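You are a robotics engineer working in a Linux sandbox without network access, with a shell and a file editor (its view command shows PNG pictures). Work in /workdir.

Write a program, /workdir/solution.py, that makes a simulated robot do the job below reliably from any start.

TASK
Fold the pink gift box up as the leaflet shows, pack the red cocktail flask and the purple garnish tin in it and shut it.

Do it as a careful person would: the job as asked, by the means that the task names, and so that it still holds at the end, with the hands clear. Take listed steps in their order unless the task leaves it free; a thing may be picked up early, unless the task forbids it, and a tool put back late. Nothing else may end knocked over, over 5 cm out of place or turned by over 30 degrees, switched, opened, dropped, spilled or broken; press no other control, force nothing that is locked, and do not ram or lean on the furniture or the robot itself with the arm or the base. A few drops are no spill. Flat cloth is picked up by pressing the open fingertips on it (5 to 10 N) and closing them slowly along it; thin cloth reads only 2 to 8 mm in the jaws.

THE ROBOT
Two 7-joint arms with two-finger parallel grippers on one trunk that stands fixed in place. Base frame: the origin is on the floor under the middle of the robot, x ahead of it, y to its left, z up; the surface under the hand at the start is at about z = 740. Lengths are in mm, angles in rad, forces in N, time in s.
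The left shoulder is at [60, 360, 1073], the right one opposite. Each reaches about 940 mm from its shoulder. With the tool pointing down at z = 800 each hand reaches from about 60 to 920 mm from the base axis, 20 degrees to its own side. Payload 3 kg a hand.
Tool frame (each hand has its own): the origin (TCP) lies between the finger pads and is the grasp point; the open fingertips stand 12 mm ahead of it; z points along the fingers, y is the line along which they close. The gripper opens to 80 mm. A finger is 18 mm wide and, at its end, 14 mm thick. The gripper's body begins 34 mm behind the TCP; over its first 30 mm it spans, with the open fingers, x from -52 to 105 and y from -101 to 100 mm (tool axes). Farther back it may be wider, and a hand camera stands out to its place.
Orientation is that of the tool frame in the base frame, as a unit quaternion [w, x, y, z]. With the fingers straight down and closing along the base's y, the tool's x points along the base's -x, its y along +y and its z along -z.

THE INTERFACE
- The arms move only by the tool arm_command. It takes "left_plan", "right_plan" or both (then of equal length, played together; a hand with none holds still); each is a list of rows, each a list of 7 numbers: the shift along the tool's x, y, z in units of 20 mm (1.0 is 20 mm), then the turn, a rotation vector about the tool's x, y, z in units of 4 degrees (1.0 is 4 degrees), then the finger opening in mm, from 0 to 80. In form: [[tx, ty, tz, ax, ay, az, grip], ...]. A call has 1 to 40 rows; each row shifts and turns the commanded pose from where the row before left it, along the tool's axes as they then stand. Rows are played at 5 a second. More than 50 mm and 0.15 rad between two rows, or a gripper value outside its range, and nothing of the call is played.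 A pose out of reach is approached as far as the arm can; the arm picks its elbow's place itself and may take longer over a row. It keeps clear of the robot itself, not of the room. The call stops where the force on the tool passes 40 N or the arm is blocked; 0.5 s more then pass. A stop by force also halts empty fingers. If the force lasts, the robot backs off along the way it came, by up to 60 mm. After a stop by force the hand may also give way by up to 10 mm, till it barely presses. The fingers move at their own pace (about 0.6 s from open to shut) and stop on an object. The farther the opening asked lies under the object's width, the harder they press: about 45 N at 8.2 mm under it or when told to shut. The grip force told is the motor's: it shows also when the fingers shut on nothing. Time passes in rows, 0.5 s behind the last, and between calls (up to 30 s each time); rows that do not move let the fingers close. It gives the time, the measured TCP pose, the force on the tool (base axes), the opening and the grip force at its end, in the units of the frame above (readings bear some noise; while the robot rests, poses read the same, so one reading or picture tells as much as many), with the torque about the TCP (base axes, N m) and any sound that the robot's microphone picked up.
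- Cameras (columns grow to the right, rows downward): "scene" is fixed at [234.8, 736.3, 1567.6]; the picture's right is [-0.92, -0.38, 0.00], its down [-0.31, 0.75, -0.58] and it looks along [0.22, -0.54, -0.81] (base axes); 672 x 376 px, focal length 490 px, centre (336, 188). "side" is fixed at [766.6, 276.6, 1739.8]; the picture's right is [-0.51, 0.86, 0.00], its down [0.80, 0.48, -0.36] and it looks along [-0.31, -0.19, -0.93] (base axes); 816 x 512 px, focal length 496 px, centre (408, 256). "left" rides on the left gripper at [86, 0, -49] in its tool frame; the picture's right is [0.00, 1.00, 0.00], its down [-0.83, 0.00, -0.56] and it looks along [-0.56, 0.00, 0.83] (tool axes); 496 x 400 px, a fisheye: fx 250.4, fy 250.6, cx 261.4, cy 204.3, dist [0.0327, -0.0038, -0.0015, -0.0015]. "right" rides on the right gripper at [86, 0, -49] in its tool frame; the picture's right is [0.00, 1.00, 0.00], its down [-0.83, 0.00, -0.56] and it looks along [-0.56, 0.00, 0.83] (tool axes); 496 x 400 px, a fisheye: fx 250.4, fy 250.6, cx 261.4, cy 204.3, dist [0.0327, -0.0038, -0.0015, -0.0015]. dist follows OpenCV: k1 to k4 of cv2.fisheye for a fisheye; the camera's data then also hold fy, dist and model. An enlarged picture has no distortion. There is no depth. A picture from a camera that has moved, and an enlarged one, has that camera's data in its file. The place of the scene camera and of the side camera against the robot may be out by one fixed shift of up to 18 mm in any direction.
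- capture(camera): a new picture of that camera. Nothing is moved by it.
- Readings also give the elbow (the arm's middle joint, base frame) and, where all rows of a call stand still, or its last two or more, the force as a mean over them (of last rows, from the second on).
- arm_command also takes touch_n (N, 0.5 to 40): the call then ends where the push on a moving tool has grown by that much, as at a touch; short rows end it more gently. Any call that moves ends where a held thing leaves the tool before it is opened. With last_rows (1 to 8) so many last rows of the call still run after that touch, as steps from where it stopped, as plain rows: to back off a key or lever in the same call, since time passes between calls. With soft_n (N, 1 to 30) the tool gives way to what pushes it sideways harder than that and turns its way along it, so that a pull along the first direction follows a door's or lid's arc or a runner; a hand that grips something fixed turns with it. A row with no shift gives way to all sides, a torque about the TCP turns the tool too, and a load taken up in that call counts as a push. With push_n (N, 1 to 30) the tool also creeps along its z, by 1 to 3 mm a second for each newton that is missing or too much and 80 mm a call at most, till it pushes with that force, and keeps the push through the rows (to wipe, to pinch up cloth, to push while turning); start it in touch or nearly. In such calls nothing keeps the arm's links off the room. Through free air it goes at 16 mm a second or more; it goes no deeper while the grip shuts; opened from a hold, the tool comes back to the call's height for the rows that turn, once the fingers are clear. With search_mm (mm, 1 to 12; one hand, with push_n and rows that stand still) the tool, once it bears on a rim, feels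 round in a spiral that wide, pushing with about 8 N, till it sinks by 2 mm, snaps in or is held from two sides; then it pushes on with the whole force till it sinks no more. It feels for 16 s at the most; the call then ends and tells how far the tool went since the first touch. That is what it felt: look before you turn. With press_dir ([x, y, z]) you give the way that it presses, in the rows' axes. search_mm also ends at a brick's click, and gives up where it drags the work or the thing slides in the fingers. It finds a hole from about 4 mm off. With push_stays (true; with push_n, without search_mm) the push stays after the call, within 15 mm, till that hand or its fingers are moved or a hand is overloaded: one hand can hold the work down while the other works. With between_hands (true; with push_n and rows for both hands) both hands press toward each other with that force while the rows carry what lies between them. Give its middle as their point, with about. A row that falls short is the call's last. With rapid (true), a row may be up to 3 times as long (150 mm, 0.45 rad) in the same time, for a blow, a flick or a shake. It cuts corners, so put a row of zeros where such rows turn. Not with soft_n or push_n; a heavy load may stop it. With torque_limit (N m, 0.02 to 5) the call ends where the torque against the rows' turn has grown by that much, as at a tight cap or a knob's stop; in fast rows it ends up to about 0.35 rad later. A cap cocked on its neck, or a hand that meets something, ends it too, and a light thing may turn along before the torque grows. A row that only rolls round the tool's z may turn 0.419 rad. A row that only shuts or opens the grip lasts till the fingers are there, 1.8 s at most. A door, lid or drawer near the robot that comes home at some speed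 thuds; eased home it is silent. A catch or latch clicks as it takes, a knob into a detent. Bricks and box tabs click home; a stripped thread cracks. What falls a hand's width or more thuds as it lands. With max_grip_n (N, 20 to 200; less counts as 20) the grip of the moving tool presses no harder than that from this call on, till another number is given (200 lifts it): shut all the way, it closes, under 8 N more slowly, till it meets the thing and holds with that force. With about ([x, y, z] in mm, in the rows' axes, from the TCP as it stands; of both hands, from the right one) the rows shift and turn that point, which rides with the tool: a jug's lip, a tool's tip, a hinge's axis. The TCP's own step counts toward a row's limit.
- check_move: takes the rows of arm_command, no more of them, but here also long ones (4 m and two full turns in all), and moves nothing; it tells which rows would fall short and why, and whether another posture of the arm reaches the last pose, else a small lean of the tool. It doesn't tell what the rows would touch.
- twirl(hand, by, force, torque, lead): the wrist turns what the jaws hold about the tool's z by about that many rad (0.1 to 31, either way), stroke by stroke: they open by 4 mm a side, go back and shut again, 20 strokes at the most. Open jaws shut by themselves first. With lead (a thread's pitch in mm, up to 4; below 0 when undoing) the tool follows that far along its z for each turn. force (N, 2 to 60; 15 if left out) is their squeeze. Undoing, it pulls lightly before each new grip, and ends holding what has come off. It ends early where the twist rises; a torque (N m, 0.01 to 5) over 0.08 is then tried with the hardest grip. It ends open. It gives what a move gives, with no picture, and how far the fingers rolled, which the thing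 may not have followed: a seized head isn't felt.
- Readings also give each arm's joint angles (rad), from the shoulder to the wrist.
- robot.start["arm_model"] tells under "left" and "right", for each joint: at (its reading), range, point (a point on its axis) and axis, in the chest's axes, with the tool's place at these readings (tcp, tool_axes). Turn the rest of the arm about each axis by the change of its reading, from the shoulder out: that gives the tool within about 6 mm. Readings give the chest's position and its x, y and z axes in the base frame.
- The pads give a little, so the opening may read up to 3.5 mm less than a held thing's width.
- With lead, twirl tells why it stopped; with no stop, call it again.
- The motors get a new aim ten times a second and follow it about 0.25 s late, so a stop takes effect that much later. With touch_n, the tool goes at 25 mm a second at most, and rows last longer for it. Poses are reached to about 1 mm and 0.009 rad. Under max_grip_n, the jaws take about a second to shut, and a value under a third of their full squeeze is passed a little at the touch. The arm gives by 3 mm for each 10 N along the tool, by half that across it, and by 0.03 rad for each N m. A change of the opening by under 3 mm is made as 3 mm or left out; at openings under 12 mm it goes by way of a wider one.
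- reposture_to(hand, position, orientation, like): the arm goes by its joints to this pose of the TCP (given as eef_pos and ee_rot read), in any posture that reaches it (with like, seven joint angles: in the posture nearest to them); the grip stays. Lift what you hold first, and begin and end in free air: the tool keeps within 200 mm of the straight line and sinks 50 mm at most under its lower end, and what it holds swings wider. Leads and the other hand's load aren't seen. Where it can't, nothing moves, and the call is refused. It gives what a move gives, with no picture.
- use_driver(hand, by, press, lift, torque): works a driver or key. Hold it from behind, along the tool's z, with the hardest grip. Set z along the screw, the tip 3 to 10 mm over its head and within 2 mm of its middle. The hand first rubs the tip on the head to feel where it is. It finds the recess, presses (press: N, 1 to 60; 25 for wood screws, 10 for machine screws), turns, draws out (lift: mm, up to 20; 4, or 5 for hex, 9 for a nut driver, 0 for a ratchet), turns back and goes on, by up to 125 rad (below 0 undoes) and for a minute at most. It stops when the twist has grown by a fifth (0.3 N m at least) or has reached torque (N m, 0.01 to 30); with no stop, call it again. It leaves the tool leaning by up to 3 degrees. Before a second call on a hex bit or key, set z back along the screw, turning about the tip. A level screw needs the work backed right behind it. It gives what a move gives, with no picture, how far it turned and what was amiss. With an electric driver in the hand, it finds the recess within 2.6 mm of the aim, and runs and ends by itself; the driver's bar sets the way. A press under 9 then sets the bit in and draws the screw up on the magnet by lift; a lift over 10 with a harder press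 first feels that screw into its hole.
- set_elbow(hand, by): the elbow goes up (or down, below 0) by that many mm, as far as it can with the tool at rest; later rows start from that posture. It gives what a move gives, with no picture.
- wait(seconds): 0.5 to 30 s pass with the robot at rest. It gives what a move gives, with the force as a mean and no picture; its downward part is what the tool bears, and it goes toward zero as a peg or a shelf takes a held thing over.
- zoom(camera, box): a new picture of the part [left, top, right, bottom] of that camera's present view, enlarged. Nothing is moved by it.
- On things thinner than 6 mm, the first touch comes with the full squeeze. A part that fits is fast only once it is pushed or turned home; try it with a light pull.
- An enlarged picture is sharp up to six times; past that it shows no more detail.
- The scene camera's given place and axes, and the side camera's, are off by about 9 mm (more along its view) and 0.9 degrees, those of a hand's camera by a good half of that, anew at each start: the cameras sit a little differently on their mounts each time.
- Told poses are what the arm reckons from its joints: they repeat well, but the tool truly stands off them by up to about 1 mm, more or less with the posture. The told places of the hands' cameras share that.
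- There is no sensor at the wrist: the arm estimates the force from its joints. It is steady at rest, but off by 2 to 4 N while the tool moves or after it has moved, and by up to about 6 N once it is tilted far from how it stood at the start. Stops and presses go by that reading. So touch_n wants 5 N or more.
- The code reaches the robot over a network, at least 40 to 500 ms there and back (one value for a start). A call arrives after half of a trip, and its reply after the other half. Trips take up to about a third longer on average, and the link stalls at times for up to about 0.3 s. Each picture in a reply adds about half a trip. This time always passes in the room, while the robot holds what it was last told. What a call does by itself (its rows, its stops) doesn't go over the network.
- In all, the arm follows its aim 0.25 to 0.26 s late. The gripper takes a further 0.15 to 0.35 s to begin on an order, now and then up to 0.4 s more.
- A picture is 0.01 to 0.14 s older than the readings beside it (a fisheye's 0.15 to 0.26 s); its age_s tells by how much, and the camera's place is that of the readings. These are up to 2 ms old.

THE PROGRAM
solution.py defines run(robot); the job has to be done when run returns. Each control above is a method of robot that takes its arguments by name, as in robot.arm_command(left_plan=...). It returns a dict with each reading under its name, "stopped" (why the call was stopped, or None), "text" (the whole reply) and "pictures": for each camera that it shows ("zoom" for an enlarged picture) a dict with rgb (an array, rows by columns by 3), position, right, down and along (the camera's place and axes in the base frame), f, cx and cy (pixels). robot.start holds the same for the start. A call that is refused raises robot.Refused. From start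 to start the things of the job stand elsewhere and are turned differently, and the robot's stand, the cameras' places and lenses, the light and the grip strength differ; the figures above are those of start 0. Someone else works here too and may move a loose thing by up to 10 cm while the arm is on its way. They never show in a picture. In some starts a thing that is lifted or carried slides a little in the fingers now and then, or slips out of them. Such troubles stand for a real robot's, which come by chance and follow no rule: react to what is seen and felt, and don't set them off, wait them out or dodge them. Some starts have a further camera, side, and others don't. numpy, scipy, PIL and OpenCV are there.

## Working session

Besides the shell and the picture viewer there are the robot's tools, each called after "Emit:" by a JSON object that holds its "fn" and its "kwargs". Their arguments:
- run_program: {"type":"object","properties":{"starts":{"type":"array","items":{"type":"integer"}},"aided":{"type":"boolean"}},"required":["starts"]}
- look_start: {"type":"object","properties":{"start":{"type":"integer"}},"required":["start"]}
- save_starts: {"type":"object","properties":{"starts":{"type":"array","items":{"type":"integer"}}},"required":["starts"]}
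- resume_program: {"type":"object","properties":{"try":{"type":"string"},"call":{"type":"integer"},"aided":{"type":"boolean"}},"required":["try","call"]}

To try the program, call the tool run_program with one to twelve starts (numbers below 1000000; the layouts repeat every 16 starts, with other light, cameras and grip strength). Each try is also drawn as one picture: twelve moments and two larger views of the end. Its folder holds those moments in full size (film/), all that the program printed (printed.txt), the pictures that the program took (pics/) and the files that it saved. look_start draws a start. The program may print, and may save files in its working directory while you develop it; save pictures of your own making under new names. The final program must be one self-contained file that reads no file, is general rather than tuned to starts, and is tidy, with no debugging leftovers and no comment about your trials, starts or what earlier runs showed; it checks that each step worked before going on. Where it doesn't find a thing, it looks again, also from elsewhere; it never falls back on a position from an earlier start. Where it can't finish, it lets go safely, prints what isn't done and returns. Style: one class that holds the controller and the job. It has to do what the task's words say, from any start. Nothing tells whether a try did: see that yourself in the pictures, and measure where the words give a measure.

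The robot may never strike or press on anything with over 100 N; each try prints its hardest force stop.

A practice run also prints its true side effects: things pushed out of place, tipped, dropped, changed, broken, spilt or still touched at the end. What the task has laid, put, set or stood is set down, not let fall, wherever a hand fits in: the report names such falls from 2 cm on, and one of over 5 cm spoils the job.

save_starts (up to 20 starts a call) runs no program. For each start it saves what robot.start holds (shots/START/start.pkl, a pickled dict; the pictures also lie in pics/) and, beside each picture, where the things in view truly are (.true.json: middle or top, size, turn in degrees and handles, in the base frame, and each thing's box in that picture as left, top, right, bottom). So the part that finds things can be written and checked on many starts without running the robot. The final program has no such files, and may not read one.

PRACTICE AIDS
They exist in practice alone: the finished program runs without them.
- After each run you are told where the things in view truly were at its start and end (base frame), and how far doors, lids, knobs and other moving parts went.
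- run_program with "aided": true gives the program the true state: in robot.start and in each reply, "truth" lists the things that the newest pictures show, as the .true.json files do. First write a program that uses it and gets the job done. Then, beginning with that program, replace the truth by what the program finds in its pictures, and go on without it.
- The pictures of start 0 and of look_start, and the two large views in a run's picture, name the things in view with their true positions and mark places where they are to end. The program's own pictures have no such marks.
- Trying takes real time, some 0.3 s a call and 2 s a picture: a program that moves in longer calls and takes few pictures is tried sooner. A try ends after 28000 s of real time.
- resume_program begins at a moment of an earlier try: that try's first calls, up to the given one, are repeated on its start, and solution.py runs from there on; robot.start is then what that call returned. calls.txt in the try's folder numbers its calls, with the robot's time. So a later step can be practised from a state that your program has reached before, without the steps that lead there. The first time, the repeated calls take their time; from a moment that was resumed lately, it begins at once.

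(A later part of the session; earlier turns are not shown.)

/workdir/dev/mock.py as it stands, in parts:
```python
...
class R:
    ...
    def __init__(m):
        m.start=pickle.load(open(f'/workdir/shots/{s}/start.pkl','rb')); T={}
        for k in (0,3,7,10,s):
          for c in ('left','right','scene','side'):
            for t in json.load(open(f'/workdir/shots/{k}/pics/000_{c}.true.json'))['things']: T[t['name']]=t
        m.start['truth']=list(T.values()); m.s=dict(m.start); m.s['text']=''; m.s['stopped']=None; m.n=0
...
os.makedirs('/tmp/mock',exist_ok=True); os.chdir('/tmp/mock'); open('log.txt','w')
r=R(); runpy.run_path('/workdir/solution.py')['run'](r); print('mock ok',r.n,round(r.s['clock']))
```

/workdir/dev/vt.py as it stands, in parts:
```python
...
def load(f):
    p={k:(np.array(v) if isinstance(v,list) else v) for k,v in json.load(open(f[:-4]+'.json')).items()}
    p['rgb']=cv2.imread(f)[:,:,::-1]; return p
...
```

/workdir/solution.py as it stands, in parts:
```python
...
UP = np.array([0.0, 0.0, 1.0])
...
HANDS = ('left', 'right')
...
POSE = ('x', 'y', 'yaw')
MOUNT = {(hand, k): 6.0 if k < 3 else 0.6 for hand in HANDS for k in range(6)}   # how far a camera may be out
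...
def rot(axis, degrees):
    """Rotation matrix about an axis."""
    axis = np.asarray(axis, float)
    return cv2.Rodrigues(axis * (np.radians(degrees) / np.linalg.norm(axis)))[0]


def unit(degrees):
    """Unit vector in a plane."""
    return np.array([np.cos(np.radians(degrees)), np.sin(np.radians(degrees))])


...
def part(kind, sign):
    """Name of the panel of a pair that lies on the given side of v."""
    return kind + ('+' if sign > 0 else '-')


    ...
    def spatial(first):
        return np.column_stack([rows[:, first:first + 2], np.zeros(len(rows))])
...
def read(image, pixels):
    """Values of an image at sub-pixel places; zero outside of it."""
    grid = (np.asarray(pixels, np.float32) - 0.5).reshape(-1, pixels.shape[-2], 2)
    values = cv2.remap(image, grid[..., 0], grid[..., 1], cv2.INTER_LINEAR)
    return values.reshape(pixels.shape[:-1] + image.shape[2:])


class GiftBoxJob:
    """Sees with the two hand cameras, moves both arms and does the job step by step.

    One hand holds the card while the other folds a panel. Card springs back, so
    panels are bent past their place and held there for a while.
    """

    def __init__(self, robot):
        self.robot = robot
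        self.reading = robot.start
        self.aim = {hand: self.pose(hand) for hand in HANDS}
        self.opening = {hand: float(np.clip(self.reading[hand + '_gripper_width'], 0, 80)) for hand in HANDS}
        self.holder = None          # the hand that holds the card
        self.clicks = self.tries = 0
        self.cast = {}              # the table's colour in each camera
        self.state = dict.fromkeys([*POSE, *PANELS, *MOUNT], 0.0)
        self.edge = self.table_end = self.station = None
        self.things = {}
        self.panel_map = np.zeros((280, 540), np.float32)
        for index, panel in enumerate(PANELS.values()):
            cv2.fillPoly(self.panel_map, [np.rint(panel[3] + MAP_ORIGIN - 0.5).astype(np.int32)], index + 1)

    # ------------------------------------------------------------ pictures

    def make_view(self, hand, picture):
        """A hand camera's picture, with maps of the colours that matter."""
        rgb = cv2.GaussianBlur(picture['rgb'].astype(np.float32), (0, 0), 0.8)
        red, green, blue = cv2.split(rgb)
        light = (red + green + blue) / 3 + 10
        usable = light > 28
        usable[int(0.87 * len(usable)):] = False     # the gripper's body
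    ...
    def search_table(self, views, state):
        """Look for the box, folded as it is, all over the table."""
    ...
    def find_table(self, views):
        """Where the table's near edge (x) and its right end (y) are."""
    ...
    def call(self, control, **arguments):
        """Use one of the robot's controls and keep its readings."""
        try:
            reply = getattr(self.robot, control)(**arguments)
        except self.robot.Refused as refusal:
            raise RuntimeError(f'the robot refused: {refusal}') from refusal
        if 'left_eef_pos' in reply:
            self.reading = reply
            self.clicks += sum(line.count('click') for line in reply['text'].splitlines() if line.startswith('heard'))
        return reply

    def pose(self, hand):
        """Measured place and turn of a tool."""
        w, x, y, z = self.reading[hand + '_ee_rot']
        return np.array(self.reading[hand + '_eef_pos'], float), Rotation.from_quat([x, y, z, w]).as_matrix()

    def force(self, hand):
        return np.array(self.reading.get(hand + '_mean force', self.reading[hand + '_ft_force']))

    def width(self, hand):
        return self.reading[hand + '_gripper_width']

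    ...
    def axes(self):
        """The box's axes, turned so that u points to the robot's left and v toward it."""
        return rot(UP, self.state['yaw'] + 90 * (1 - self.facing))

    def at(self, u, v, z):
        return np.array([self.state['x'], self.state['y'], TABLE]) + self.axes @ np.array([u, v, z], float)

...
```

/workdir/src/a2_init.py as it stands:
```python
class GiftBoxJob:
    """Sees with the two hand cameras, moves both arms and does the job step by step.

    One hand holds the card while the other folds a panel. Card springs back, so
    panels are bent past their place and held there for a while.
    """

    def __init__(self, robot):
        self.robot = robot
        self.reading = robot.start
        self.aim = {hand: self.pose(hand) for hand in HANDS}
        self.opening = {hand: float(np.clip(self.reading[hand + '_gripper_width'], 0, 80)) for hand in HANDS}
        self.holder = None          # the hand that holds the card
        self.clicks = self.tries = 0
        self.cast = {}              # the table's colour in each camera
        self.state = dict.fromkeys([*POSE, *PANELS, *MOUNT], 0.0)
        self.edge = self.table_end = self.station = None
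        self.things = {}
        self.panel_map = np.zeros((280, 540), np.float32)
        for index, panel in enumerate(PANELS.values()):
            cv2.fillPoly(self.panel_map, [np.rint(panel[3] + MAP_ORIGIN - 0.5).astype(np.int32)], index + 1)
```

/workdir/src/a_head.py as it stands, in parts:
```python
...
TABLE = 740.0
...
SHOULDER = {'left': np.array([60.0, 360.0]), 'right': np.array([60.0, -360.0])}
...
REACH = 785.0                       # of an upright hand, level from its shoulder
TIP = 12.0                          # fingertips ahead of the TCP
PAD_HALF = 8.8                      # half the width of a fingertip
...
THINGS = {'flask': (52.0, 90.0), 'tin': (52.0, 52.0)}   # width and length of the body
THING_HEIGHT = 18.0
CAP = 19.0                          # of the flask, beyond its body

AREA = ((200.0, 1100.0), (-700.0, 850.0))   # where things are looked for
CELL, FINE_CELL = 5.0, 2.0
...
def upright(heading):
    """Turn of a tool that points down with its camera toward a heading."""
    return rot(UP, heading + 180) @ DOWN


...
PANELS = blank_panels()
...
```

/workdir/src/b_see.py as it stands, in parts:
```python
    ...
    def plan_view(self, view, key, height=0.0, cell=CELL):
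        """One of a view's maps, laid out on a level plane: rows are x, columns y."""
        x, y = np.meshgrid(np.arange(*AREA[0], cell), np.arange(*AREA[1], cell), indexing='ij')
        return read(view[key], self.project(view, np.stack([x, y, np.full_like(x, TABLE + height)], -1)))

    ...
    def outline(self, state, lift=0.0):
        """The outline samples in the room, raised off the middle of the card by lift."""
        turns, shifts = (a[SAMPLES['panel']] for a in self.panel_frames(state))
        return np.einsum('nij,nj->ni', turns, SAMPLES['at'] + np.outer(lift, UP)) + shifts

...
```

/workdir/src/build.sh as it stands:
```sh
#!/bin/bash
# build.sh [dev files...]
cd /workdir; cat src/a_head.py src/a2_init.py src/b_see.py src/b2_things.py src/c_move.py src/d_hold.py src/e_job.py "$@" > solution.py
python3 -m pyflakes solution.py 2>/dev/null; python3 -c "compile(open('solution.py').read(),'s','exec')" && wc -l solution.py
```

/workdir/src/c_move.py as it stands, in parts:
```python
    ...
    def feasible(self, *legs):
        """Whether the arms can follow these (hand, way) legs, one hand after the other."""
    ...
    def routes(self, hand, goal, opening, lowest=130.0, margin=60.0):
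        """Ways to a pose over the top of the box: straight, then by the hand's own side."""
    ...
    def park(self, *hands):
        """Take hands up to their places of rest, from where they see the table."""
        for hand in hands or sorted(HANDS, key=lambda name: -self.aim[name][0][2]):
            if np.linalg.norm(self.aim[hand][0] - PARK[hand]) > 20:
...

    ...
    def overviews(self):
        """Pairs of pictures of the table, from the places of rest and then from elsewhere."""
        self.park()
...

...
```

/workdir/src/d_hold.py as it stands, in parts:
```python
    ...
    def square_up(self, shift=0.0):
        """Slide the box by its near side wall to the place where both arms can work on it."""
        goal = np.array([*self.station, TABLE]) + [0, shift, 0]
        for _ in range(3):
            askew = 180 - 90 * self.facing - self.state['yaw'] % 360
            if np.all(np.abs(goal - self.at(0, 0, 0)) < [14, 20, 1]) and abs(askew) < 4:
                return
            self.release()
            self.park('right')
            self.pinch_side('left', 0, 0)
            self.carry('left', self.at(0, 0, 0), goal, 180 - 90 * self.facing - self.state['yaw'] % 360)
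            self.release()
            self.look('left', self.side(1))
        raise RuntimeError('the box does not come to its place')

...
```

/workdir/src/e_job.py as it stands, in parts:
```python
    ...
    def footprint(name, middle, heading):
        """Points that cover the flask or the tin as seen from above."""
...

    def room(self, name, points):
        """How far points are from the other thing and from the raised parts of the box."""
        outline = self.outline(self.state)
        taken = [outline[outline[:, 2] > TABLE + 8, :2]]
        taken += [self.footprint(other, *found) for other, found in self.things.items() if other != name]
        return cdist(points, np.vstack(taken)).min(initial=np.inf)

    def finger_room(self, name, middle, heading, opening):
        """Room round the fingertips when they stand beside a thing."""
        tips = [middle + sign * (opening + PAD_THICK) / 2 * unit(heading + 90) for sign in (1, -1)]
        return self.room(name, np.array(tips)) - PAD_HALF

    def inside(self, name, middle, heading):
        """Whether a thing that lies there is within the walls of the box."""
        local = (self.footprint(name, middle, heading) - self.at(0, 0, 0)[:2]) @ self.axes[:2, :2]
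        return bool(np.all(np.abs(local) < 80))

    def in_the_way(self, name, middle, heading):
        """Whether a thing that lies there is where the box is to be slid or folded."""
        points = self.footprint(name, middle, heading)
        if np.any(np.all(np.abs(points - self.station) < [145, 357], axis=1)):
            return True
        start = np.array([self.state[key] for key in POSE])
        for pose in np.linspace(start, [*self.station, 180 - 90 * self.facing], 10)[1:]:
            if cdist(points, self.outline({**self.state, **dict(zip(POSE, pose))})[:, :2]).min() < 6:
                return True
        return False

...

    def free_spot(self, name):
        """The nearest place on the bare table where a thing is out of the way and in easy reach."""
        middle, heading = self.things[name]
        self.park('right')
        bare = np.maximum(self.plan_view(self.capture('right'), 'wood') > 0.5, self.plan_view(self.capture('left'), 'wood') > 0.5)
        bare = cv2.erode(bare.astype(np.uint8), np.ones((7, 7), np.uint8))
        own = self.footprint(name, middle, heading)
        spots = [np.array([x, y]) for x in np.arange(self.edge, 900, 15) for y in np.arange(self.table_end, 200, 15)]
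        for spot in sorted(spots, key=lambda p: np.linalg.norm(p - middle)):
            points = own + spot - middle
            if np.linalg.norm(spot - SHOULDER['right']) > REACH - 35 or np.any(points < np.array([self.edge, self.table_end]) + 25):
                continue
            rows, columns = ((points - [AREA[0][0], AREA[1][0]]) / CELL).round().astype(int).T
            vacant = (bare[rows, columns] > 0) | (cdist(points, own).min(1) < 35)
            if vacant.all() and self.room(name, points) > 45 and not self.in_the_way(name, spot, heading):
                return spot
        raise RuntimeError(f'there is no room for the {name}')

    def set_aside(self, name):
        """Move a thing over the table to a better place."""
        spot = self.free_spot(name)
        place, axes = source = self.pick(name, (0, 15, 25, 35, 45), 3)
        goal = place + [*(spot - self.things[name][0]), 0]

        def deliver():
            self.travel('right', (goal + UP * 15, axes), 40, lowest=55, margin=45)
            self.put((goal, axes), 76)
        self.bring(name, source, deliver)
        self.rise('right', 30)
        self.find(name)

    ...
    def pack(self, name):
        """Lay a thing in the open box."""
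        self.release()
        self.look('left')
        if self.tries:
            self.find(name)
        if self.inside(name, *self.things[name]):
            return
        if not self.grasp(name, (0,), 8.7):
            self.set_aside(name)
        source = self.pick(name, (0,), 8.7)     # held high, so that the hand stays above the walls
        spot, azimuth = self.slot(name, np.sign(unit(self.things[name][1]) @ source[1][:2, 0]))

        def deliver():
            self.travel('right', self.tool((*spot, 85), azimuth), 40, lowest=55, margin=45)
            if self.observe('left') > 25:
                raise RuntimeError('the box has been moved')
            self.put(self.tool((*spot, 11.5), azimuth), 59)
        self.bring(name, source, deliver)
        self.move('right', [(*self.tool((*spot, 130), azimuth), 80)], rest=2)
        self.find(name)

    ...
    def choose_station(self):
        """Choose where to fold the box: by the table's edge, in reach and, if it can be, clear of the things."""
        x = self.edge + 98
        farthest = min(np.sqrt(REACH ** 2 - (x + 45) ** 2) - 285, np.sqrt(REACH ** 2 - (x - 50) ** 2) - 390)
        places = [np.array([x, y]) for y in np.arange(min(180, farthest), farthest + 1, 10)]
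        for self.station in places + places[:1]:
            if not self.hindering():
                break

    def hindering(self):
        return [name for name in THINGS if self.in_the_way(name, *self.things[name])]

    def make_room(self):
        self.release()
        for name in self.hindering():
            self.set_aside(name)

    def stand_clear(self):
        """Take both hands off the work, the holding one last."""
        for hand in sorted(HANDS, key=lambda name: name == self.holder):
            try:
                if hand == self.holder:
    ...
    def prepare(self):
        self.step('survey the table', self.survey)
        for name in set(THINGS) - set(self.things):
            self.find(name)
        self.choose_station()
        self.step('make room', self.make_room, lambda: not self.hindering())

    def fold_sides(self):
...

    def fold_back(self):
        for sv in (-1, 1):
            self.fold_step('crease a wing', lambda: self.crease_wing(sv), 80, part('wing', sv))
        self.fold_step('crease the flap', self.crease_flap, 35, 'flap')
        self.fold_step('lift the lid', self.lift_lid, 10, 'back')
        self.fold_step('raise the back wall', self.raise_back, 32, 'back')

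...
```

```bash
cd /workdir; cat > dev/devlog.py <<'EOF'


# ---------------------------------------------------------------- development wrapper
import pickle, base64, traceback, time
np.set_printoptions(precision=1, suppress=True, linewidth=220)
def print(*a):
    with open('log.txt','a') as f: f.write(' '.join(str(x) for x in a)+'\n')
TN={'front':'front wall','rim':'wall top','inner':'inner wall','back':'back wall','lid':'lid','flap':'lid flap'}
for _s,_w in ((1,'right'),(-1,'left')):
    TN.update({part('side',_s):f'{_w} side',part('wing',_s):f'{_w} lid wing',part('front ear',_s):f'{_w} front ear',part('back ear',_s):f'{_w} back ear'})
PIV={'pink gift box':((0,0),[]),'left side':((0,-76.5),[]),'right side':((0,76.5),[]),'front wall':((81.5,0),[]),'back wall':((-81.5,0),[]),
 'lid':((-134.5,0),['back wall']),'lid flap':((-287.5,0),['back wall','lid']),'wall top':((134.5,0),['front wall']),'inner wall':((141.3,0),['front wall','wall top'])}
SNAP=None; FROM=0; UPTO=99; TRACE=False
KEEP=('aim','opening','holder','clicks','cast','state','edge','table_end','station','things')
def short(n): return ''.join(w[0] for w in n.rstrip('+-').split())+(n[-1] if n[-1] in '+-' else n[1])
class Dev(GiftBoxJob):
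    def __init__(s,robot):
        s.n=0; s.T={}; s.fresh=set(); s.looks=[]; s.snaps={}; s.pics={}; s.stage=0
        super().__init__(robot)
        if SNAP:
            d=pickle.loads(base64.b64decode(SNAP)); s.n=d.pop('n'); s.__dict__.update(d)
    def call(s,control,**k):
        s.n+=1; r=super().call(control,**k); t=r.get('truth')
        if t:
            if isinstance(t,dict): t=t['things']
            t={x['name'].replace('pink gift box ',''):x for x in t}; s.T.update(t); s.fresh=set(t)
        if control=='check_move':
            s.why=[v for q,v in r.items() if 'short' in q]
            if s.why: print('     check',str(s.why)[:170])
        elif control!='capture':
            for l in r['text'].split('\n'):
                if not l.startswith(('clock','left_','right_','chest','left joints','right joints','stops so far','hardest')): print(f'  NOTE #{s.n} {traceback.extract_stack()[-4].name}/{traceback.extract_stack()[-5].name}:',l[:200])
            if TRACE and s.station is not None:
                B=s.axes.T; print(f'      #{s.n}',*[f"{h[0]}{B@(s.pose(h)[0]-s.at(0,0,0))} F{B@s.force(h)} g{s.width(h):.1f}" for h in HANDS if h+'_plan' in k],s.true_text())
        return r
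    def capture(s,hand):
        v=super().capture(hand); v['n']=s.n; return v
    def true_state(s):
        if 'pink gift box' not in s.T: return None
        A=[];Q=[]; b=s.T['pink gift box']
        for n,(p,par) in PIV.items():
            if n in s.fresh and all(q in s.fresh and abs(s.T[q]['now'])<3 for q in par): A.append(p); Q.append(s.T[n].get('pivot',s.T[n]['centre'])[:2])
        if len(A)<3: c,yaw=b['centre'][:2],b['yaw']-90
        else:
            A,Q=np.array(A,float),np.array(Q,float); a,q=A-A.mean(0),Q-Q.mean(0)
            yaw=np.degrees(np.arctan2((a[:,0]*q[:,1]-a[:,1]*q[:,0]).sum(),(a*q).sum())); c=Q.mean(0)-rot(UP,yaw)[:2,:2]@A.mean(0)
        return {'x':c[0],'y':c[1],'yaw':yaw%360,**{n:s.T[t]['now'] for n,t in TN.items() if t in s.fresh}}
    def true_text(s):
        t=s.true_state()
        return '' if not t else f"T({t['x']:.0f},{t['y']:.0f},{t['yaw']:.0f}) "+' '.join(f'{short(n)}{t[n]:.0f}' for n in TN if abs(t.get(n,0))>3)
    def refine(s,*a,**k):
        r=super().refine(*a,**k); s.q=r[2:]; return r
    def fit(s,views,state,panels=()):
        r=super().fit(views,state,panels); t=s.true_state(); st=traceback.extract_stack()
        who=[f.name for f in st if f.name not in ('fit','observe','look','approach')][-1]
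        s.looks.append(dict(n=[(v['n'],v['hand']) for v in views],prior=dict(state),panels=panels,result=r,truth=t,cast=dict(s.cast),who=who))
        o=f"[{s.reading['clock']:.0f}] #{s.n} {who} {views[0]['hand'][0]} n{s.q[0]} {s.q[1]:.2f}"
        if r is None: o+=' FAILED '+s.true_text()
        else:
            o+=f" ({r['x']:.0f},{r['y']:.0f},{r['yaw']:.0f})"
            if t: o+=f" e{np.array([r['x']-t['x'],r['y']-t['y'],(r['yaw']-t['yaw']+180)%360-180])}"
            o+=' '+' '.join(f"{short(n)}{r[n]:.0f}"+(f"/{t[n]:.0f}" if t and n in t else '') for n in TN if n in panels or (t and n in t and abs(t[n]-r[n])>6))
        print(o); return r
    def find_thing(s,views,name):
        r=super().find_thing(views,name); t=s.T.get({'flask':'red cocktail flask','tin':'purple garnish tin'}[name])
        print(f"[{s.reading['clock']:.0f}] #{s.n} {name}",r and (r[0]+(9.5*unit(r[1]) if name=='flask' else 0),round(r[1])),t and (t['centre'],t['yaw']+90,t['tilt'])); return r
    def step(s,what,action,done=None,panels=()):
        if done is None or not done():
            s.snaps[s.n]=(s.stage,what,pickle.dumps({'n':s.n,**{k:getattr(s,k) for k in KEEP}})); print(f'== #{s.n} {what}'); s.save()
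        return super().step(what,action,done,panels)
    def choose_station(s):
        super().choose_station(); t=s.true_state(); r=s.state
        print('edge',s.edge,s.table_end,'station',s.station,'pose',np.array([r[k] for k in POSE]),t and np.array([r[k]-t[k] for k in POSE]),'mount',np.array([r[k] for k in MOUNT]))
    def save(s): pickle.dump((s.looks,s.snaps),open('dev.pkl','wb'))
for _i,_n in enumerate(('prepare','fold_sides','fold_ears','fold_front','fold_back','pack_things','shut_box')):
    def _f(s,_i=_i,_n=_n):
        if FROM<=_i<=UPTO: s.stage=_i; getattr(GiftBoxJob,_n)(s)
    setattr(Dev,_n,_f)
def run(robot):
    d=Dev(robot)
    try: d.run()
    except Exception: print(traceback.format_exc())
    print('END',d.reading['clock'],d.true_text()); d.save()
EOF
cat > dev/mock2.py <<'EOF'
# kinematic stand-in: catches slips in solution.py
import sys,pickle,json,os,numpy as np
from scipy.spatial.transform import Rotation as Rot
G={}; exec(open('/workdir/solution.py').read(),G); G['print']=print
class R:
    class Refused(Exception): pass
    def __init__(m,s):
        m.start=pickle.load(open(f'/workdir/shots/{s}/start.pkl','rb')); m.s=dict(m.start); m.s['text']=''; m.s['stopped']=None; m.n=0
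    def arm_command(m,left_plan=None,right_plan=None,**k):
        m.s=dict(m.s); m.n+=1
        for h,p in (('left',left_plan),('right',right_plan)):
            if p is None: continue
            assert 1<=len(p)<=40,len(p); json.dumps(p)
            x=np.array(m.s[h+'_eef_pos']); q=m.s[h+'_ee_rot']; M=Rot.from_quat([*q[1:],q[0]]).as_matrix()
            for r in p:
                assert np.linalg.norm(r[:3])*20<=50 and np.radians(np.linalg.norm(r[3:6])*4)<=.15 and 0<=r[6]<=80,r
                x=x+M@np.array(r[:3])*20; M=M@Rot.from_rotvec(np.radians(np.array(r[3:6])*4)).as_matrix()
            q=Rot.from_matrix(M).as_quat(); m.s[h+'_eef_pos']=list(x); m.s[h+'_ee_rot']=[q[3],*q[:3]]; m.s[h+'_gripper_width']={0:2.6,40:51}.get(r[6],r[6])
            m.s[h+'_ft_force']=[0,0,25*(k.get('step') is None and abs(np.linalg.norm(p[0][:3])*20-1.1)<.12)]
        m.s['clock']+=len(left_plan or right_plan)*.2+.8; m.s['text']='heard: click'
        return m.s
    def check_move(m,**k):
        assert all(1<=len(p)<=40 for p in k.values()) and len({len(p) for p in k.values()})==1; json.dumps(k); m.n+=1; return {'text':''}
    def wait(m,seconds): m.s['clock']+=seconds; return m.s
    def capture(m,camera): m.n+=1; return {**m.s,'pictures':m.start['pictures']}
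class J(G['GiftBoxJob']):
    def survey(s):
        W=[s.capture(h) for h in G['HANDS']]; s.state=s.search_table(W,s.state); s.edge,s.table_end=s.find_table(W)
        s.things={n:s.find_thing(W,n) or (np.array([865,46.]),0) for n in G['THINGS']}
    def observe(s,h,*p): s.robot.n+=1; return 0
    def find(s,n): return 0
    def find_box(s,*p): pass
    def release(s):
        super().release()
    def put(s,pose,o):
        super().put(pose,o); n=s.cur; s.things[n]=(pose[0][:2],s.things[n][1] if o>70 else 0)
    def pick(s,n,*a): s.cur=n; return super().pick(n,*a)
for st in sys.argv[1:] or ['3']:
    r=R(st); j=J(r); j.run(); print(st,'mock calls',r.n,'time',round(r.s['clock']),j.station,{k:v[0].round() for k,v in j.things.items()})
EOF
src/build.sh dev/devlog.py; python3 dev/mock2.py 3 10 0 7
```

```text
1510 solution.py
The box is folded, packed and shut.
3 mock calls 388 time 707 [553. 180.] {'flask': array([552., 200.]), 'tin': array([543., 140.])}
The box is folded, packed and shut.
10 mock calls 341 time 632 [568. 180.] {'flask': array([558., 200.]), 'tin': array([568., 140.])}
The box is folded, packed and shut.
0 mock calls 361 time 654 [458. 180.] {'flask': array([448., 200.]), 'tin': array([458., 140.])}
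make room: there is no room for the flask
make room: there is no room for the flask
make room: there is no room for the flask
make room: there is no room for the flask
Stopped: could not make room. Not done: finding the things, the sides, the ears, the front wall, the back wall and the lid, packing, shutting the box.
7 mock calls 14 time 5 [603.  158.1] {'flask': array([777., -75.]), 'tin': array([ 590., -175.])}
```

```bash
cd /workdir; python3 - <<'EOF'
e=open('src/e_job.py').read()
def between(s,a,b): return s[s.index(a):s.index(b)]
e=e.replace(between(e,"    def room(self","    def inside("),'''    def room(self, name, points):
        """How far points are from the other thing."""
        others = [self.footprint(other, *found) for other, found in self.things.items() if other != name]
        return cdist(points, np.vstack(others)).min()

    def hand_fits(self, name, place, axes):
        """Whether the open right hand can come down to this pose past the box and the other thing."""
        tips = [(place + axes @ [0, sign * 45, TIP])[:2] for sign in (1, -1)]
        x, y, z = ((self.outline(self.state) - place) @ axes).T
        body = (x > -58) & (x < 110) & (np.abs(y) < 106) & (z < -30)
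        fingers = (np.abs(x) < 12) & (np.abs(y) < 56) & (z < TIP)
        return self.room(name, tips) > 10 and not np.any(body | fingers)

''')
e=e.replace(between(e,"    def in_the_way(","    def pick("),'''    def in_the_way(self, name, middle, heading, margin=36.0):
        """Whether a thing that lies there is where the box is to be slid or folded."""
        points = self.footprint(name, middle, heading)
        flat = {**dict.fromkeys(PANELS, 0.0), **dict(zip(POSE, [*self.station, 90]))}
        hull = cv2.convexHull(self.outline(flat)[:, :2].astype(np.float32))
        if any(cv2.pointPolygonTest(hull, point, True) > -margin for point in points.tolist()):
            return True
        poses = np.linspace([self.state[key] for key in POSE], [*self.station, 180 - 90 * self.facing], 10)
        return any(cdist(points, self.outline({**self.state, **dict(zip(POSE, pose))})[:, :2]).min() < 6
                   for pose in poses[1:])

    def grasp(self, name, leans, height):
        """A pose in which the right hand reaches a thing with its fingertips at this height, or None."""
        middle, heading = self.things[name]
        away = (middle - SHOULDER['right']) / np.linalg.norm(middle - SHOULDER['right'])
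        headings = (heading, heading + 180) if name == 'flask' else range(0, 360, 15)
        for lean in leans:
            liked, slant, poses = away if lean else unit(200), unit(lean)[1], []
            for camera in sorted(headings, key=lambda h: -unit(h) @ liked):
                axes = rot(UP, camera) @ rot((0, 1, 0), -lean) @ upright(0)
                place = [*(middle + 6 * slant * unit(camera)), TABLE + height + PAD_HALF * slant] - axes[:, 2] * TIP
                if (not lean or unit(camera) @ away > 0.5) and self.hand_fits(name, place, axes):
                    poses.append((place, axes))
            for place, axes in poses[:4]:
                if self.feasible(('right', next(self.routes('right', (place + [*(4 * away), 0], axes), 76)))):
                    return place, axes
        return None

''')
e=e.replace(between(e,"    def free_spot(","    def set_aside("),'''    def free_spot(self, name):
        """The nearest place on the bare table where a thing is out of the way and in easy reach."""
        middle, heading = self.things[name]
        wood = np.max([self.plan_view(view, 'wood') for view in next(self.overviews())], 0)
        bare = cv2.erode((wood > 0.5).astype(np.uint8), np.ones((5, 5), np.uint8))
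        own, corner = self.footprint(name, middle, heading), np.array([self.edge, self.table_end])
        spots = [np.array([x, y]) for x in np.arange(corner[0], 900, 10) for y in np.arange(corner[1], 200, 10)]
        for spot in sorted(spots, key=lambda p: np.linalg.norm(p - middle)):
            points = own + spot - middle
            if np.linalg.norm(spot - SHOULDER['right']) < REACH - 20 and np.all(points > corner + 20):
                rows, columns = ((points - np.array(AREA)[:, 0]) / CELL).round().astype(int).T
                vacant = (bare[rows, columns] > 0) | (cdist(points, own).min(1) < 35)
                if vacant.all() and self.room(name, points) > 35 and not self.in_the_way(name, spot, heading, 42):
                    return spot
        raise RuntimeError(f'there is no room for the {name}')

''')
e=e.replace("self.pick(name, (0, 15, 25, 35, 45), 3)","self.pick(name, LEANS, 3)")
e=e.replace('''        if not self.grasp(name, (0,), 8.7):
            self.set_aside(name)
''','''        if not self.grasp(name, (0,), 8.7):
            if not self.grasp(name, LEANS, 3):
                self.square_up(shift=110)
            self.set_aside(name)
        self.square_up()
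''')
e=e.replace("x = self.edge + 98","x = self.edge + 91").replace('''            if not self.hindering():
                break

    def hindering(self):
        return [name for name in THINGS if self.in_the_way(name, *self.things[name])]

    def make_room(self):
        self.release()
        for name in self.hindering():
            self.set_aside(name)
''','''            if not self.hindering():
                break

    def hindering(self, margin=36.0):
        return [name for name in THINGS if self.in_the_way(name, *self.things[name], margin)]

    def make_room(self):
        """Look where the things lie now, and move those that are in the way."""
        self.release()
        self.park()
        for name in THINGS:
            self.find(name)
        for name in self.hindering(31):
            self.set_aside(name)
''').replace('''        self.step('make room', self.make_room, lambda: not self.hindering())
''','''        if self.hindering():
            self.step('make room', self.make_room)
''').replace('''    def fold_back(self):
''','''    def fold_back(self):
        self.step('make room', self.make_room)
''')
open('src/e_job.py','w').write(e)
a=open('src/a_head.py').read()
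a=a.replace("CAP = 19.0 ","LEANS = (0, 15, 25, 35, 45)         # a hand that leans reaches farther\nCAP = 19.0 ")
open('src/a_head.py','w').write(a)
d=open('src/d_hold.py').read()
d=d.replace("< [14, 20, 1])","< [11, 13, 1])")
open('src/d_hold.py','w').write(d)
EOF
src/build.sh dev/devlog.py; python3 dev/mock2.py 0 1 2 3 4 5 6 7 8 9 10 11 12 13 14 15 | grep -v "^The box is"
```

```text
1518 solution.py
0 mock calls 365 time 659 [451. 180.] {'flask': array([442., 200.]), 'tin': array([451., 140.])}
1 mock calls 365 time 659 [501. 180.] {'flask': array([510., 200.]), 'tin': array([501., 140.])}
2 mock calls 365 time 658 [506. 180.] {'flask': array([496., 200.]), 'tin': array([506., 140.])}
3 mock calls 392 time 712 [546. 180.] {'flask': array([552., 200.]), 'tin': array([543., 140.])}
4 mock calls 345 time 640 [601. 161.] {'flask': array([592., 181.]), 'tin': array([601., 121.])}
5 mock calls 345 time 640 [556. 180.] {'flask': array([566., 200.]), 'tin': array([556., 140.])}
6 mock calls 385 time 687 [501. 180.] {'flask': array([492., 200.]), 'tin': array([501., 140.])}
make room: there is no room for the tin
make room: there is no room for the tin
make room: there is no room for the tin
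make room: there is no room for the tin
Stopped: could not make room. Not done: finding the things, the sides, the ears, the front wall, the back wall and the lid, packing, shutting the box.
7 mock calls 34 time 28 [596.  168.1] {'flask': array([ 785., -120.]), 'tin': array([ 590., -175.])}
8 mock calls 345 time 638 [511. 240.] {'flask': array([502., 260.]), 'tin': array([511., 200.])}
9 mock calls 345 time 640 [556. 180.] {'flask': array([566., 200.]), 'tin': array([556., 140.])}
10 mock calls 345 time 638 [561. 180.] {'flask': array([552., 200.]), 'tin': array([561., 140.])}
11 mock calls 345 time 639 [501. 180.] {'flask': array([492., 200.]), 'tin': array([501., 140.])}
12 mock calls 345 time 641 [446. 180.] {'flask': array([456., 200.]), 'tin': array([446., 140.])}
13 mock calls 345 time 642 [451. 220.] {'flask': array([442., 240.]), 'tin': array([451., 180.])}
14 mock calls 345 time 643 [561. 180.] {'flask': array([570., 200.]), 'tin': array([561., 140.])}
15 mock calls 372 time 689 [606.  153.7] {'flask': array([612., 174.]), 'tin': array([603., 114.])}
```

```bash
cd /workdir; ls; ls runs | tail -5; wc -l src/*.py solution.py
```

```text
dev
pics
runs
shots
solution.py
src
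start0
041_start23
041_start24
041_start29
041_start30
041_start31
    22 src/a2_init.py
   140 src/a_head.py
    41 src/b2_things.py
   222 src/b_see.py
   272 src/c_move.py
   419 src/d_hold.py
   319 src/e_job.py
  1518 solution.py
  2953 total
```

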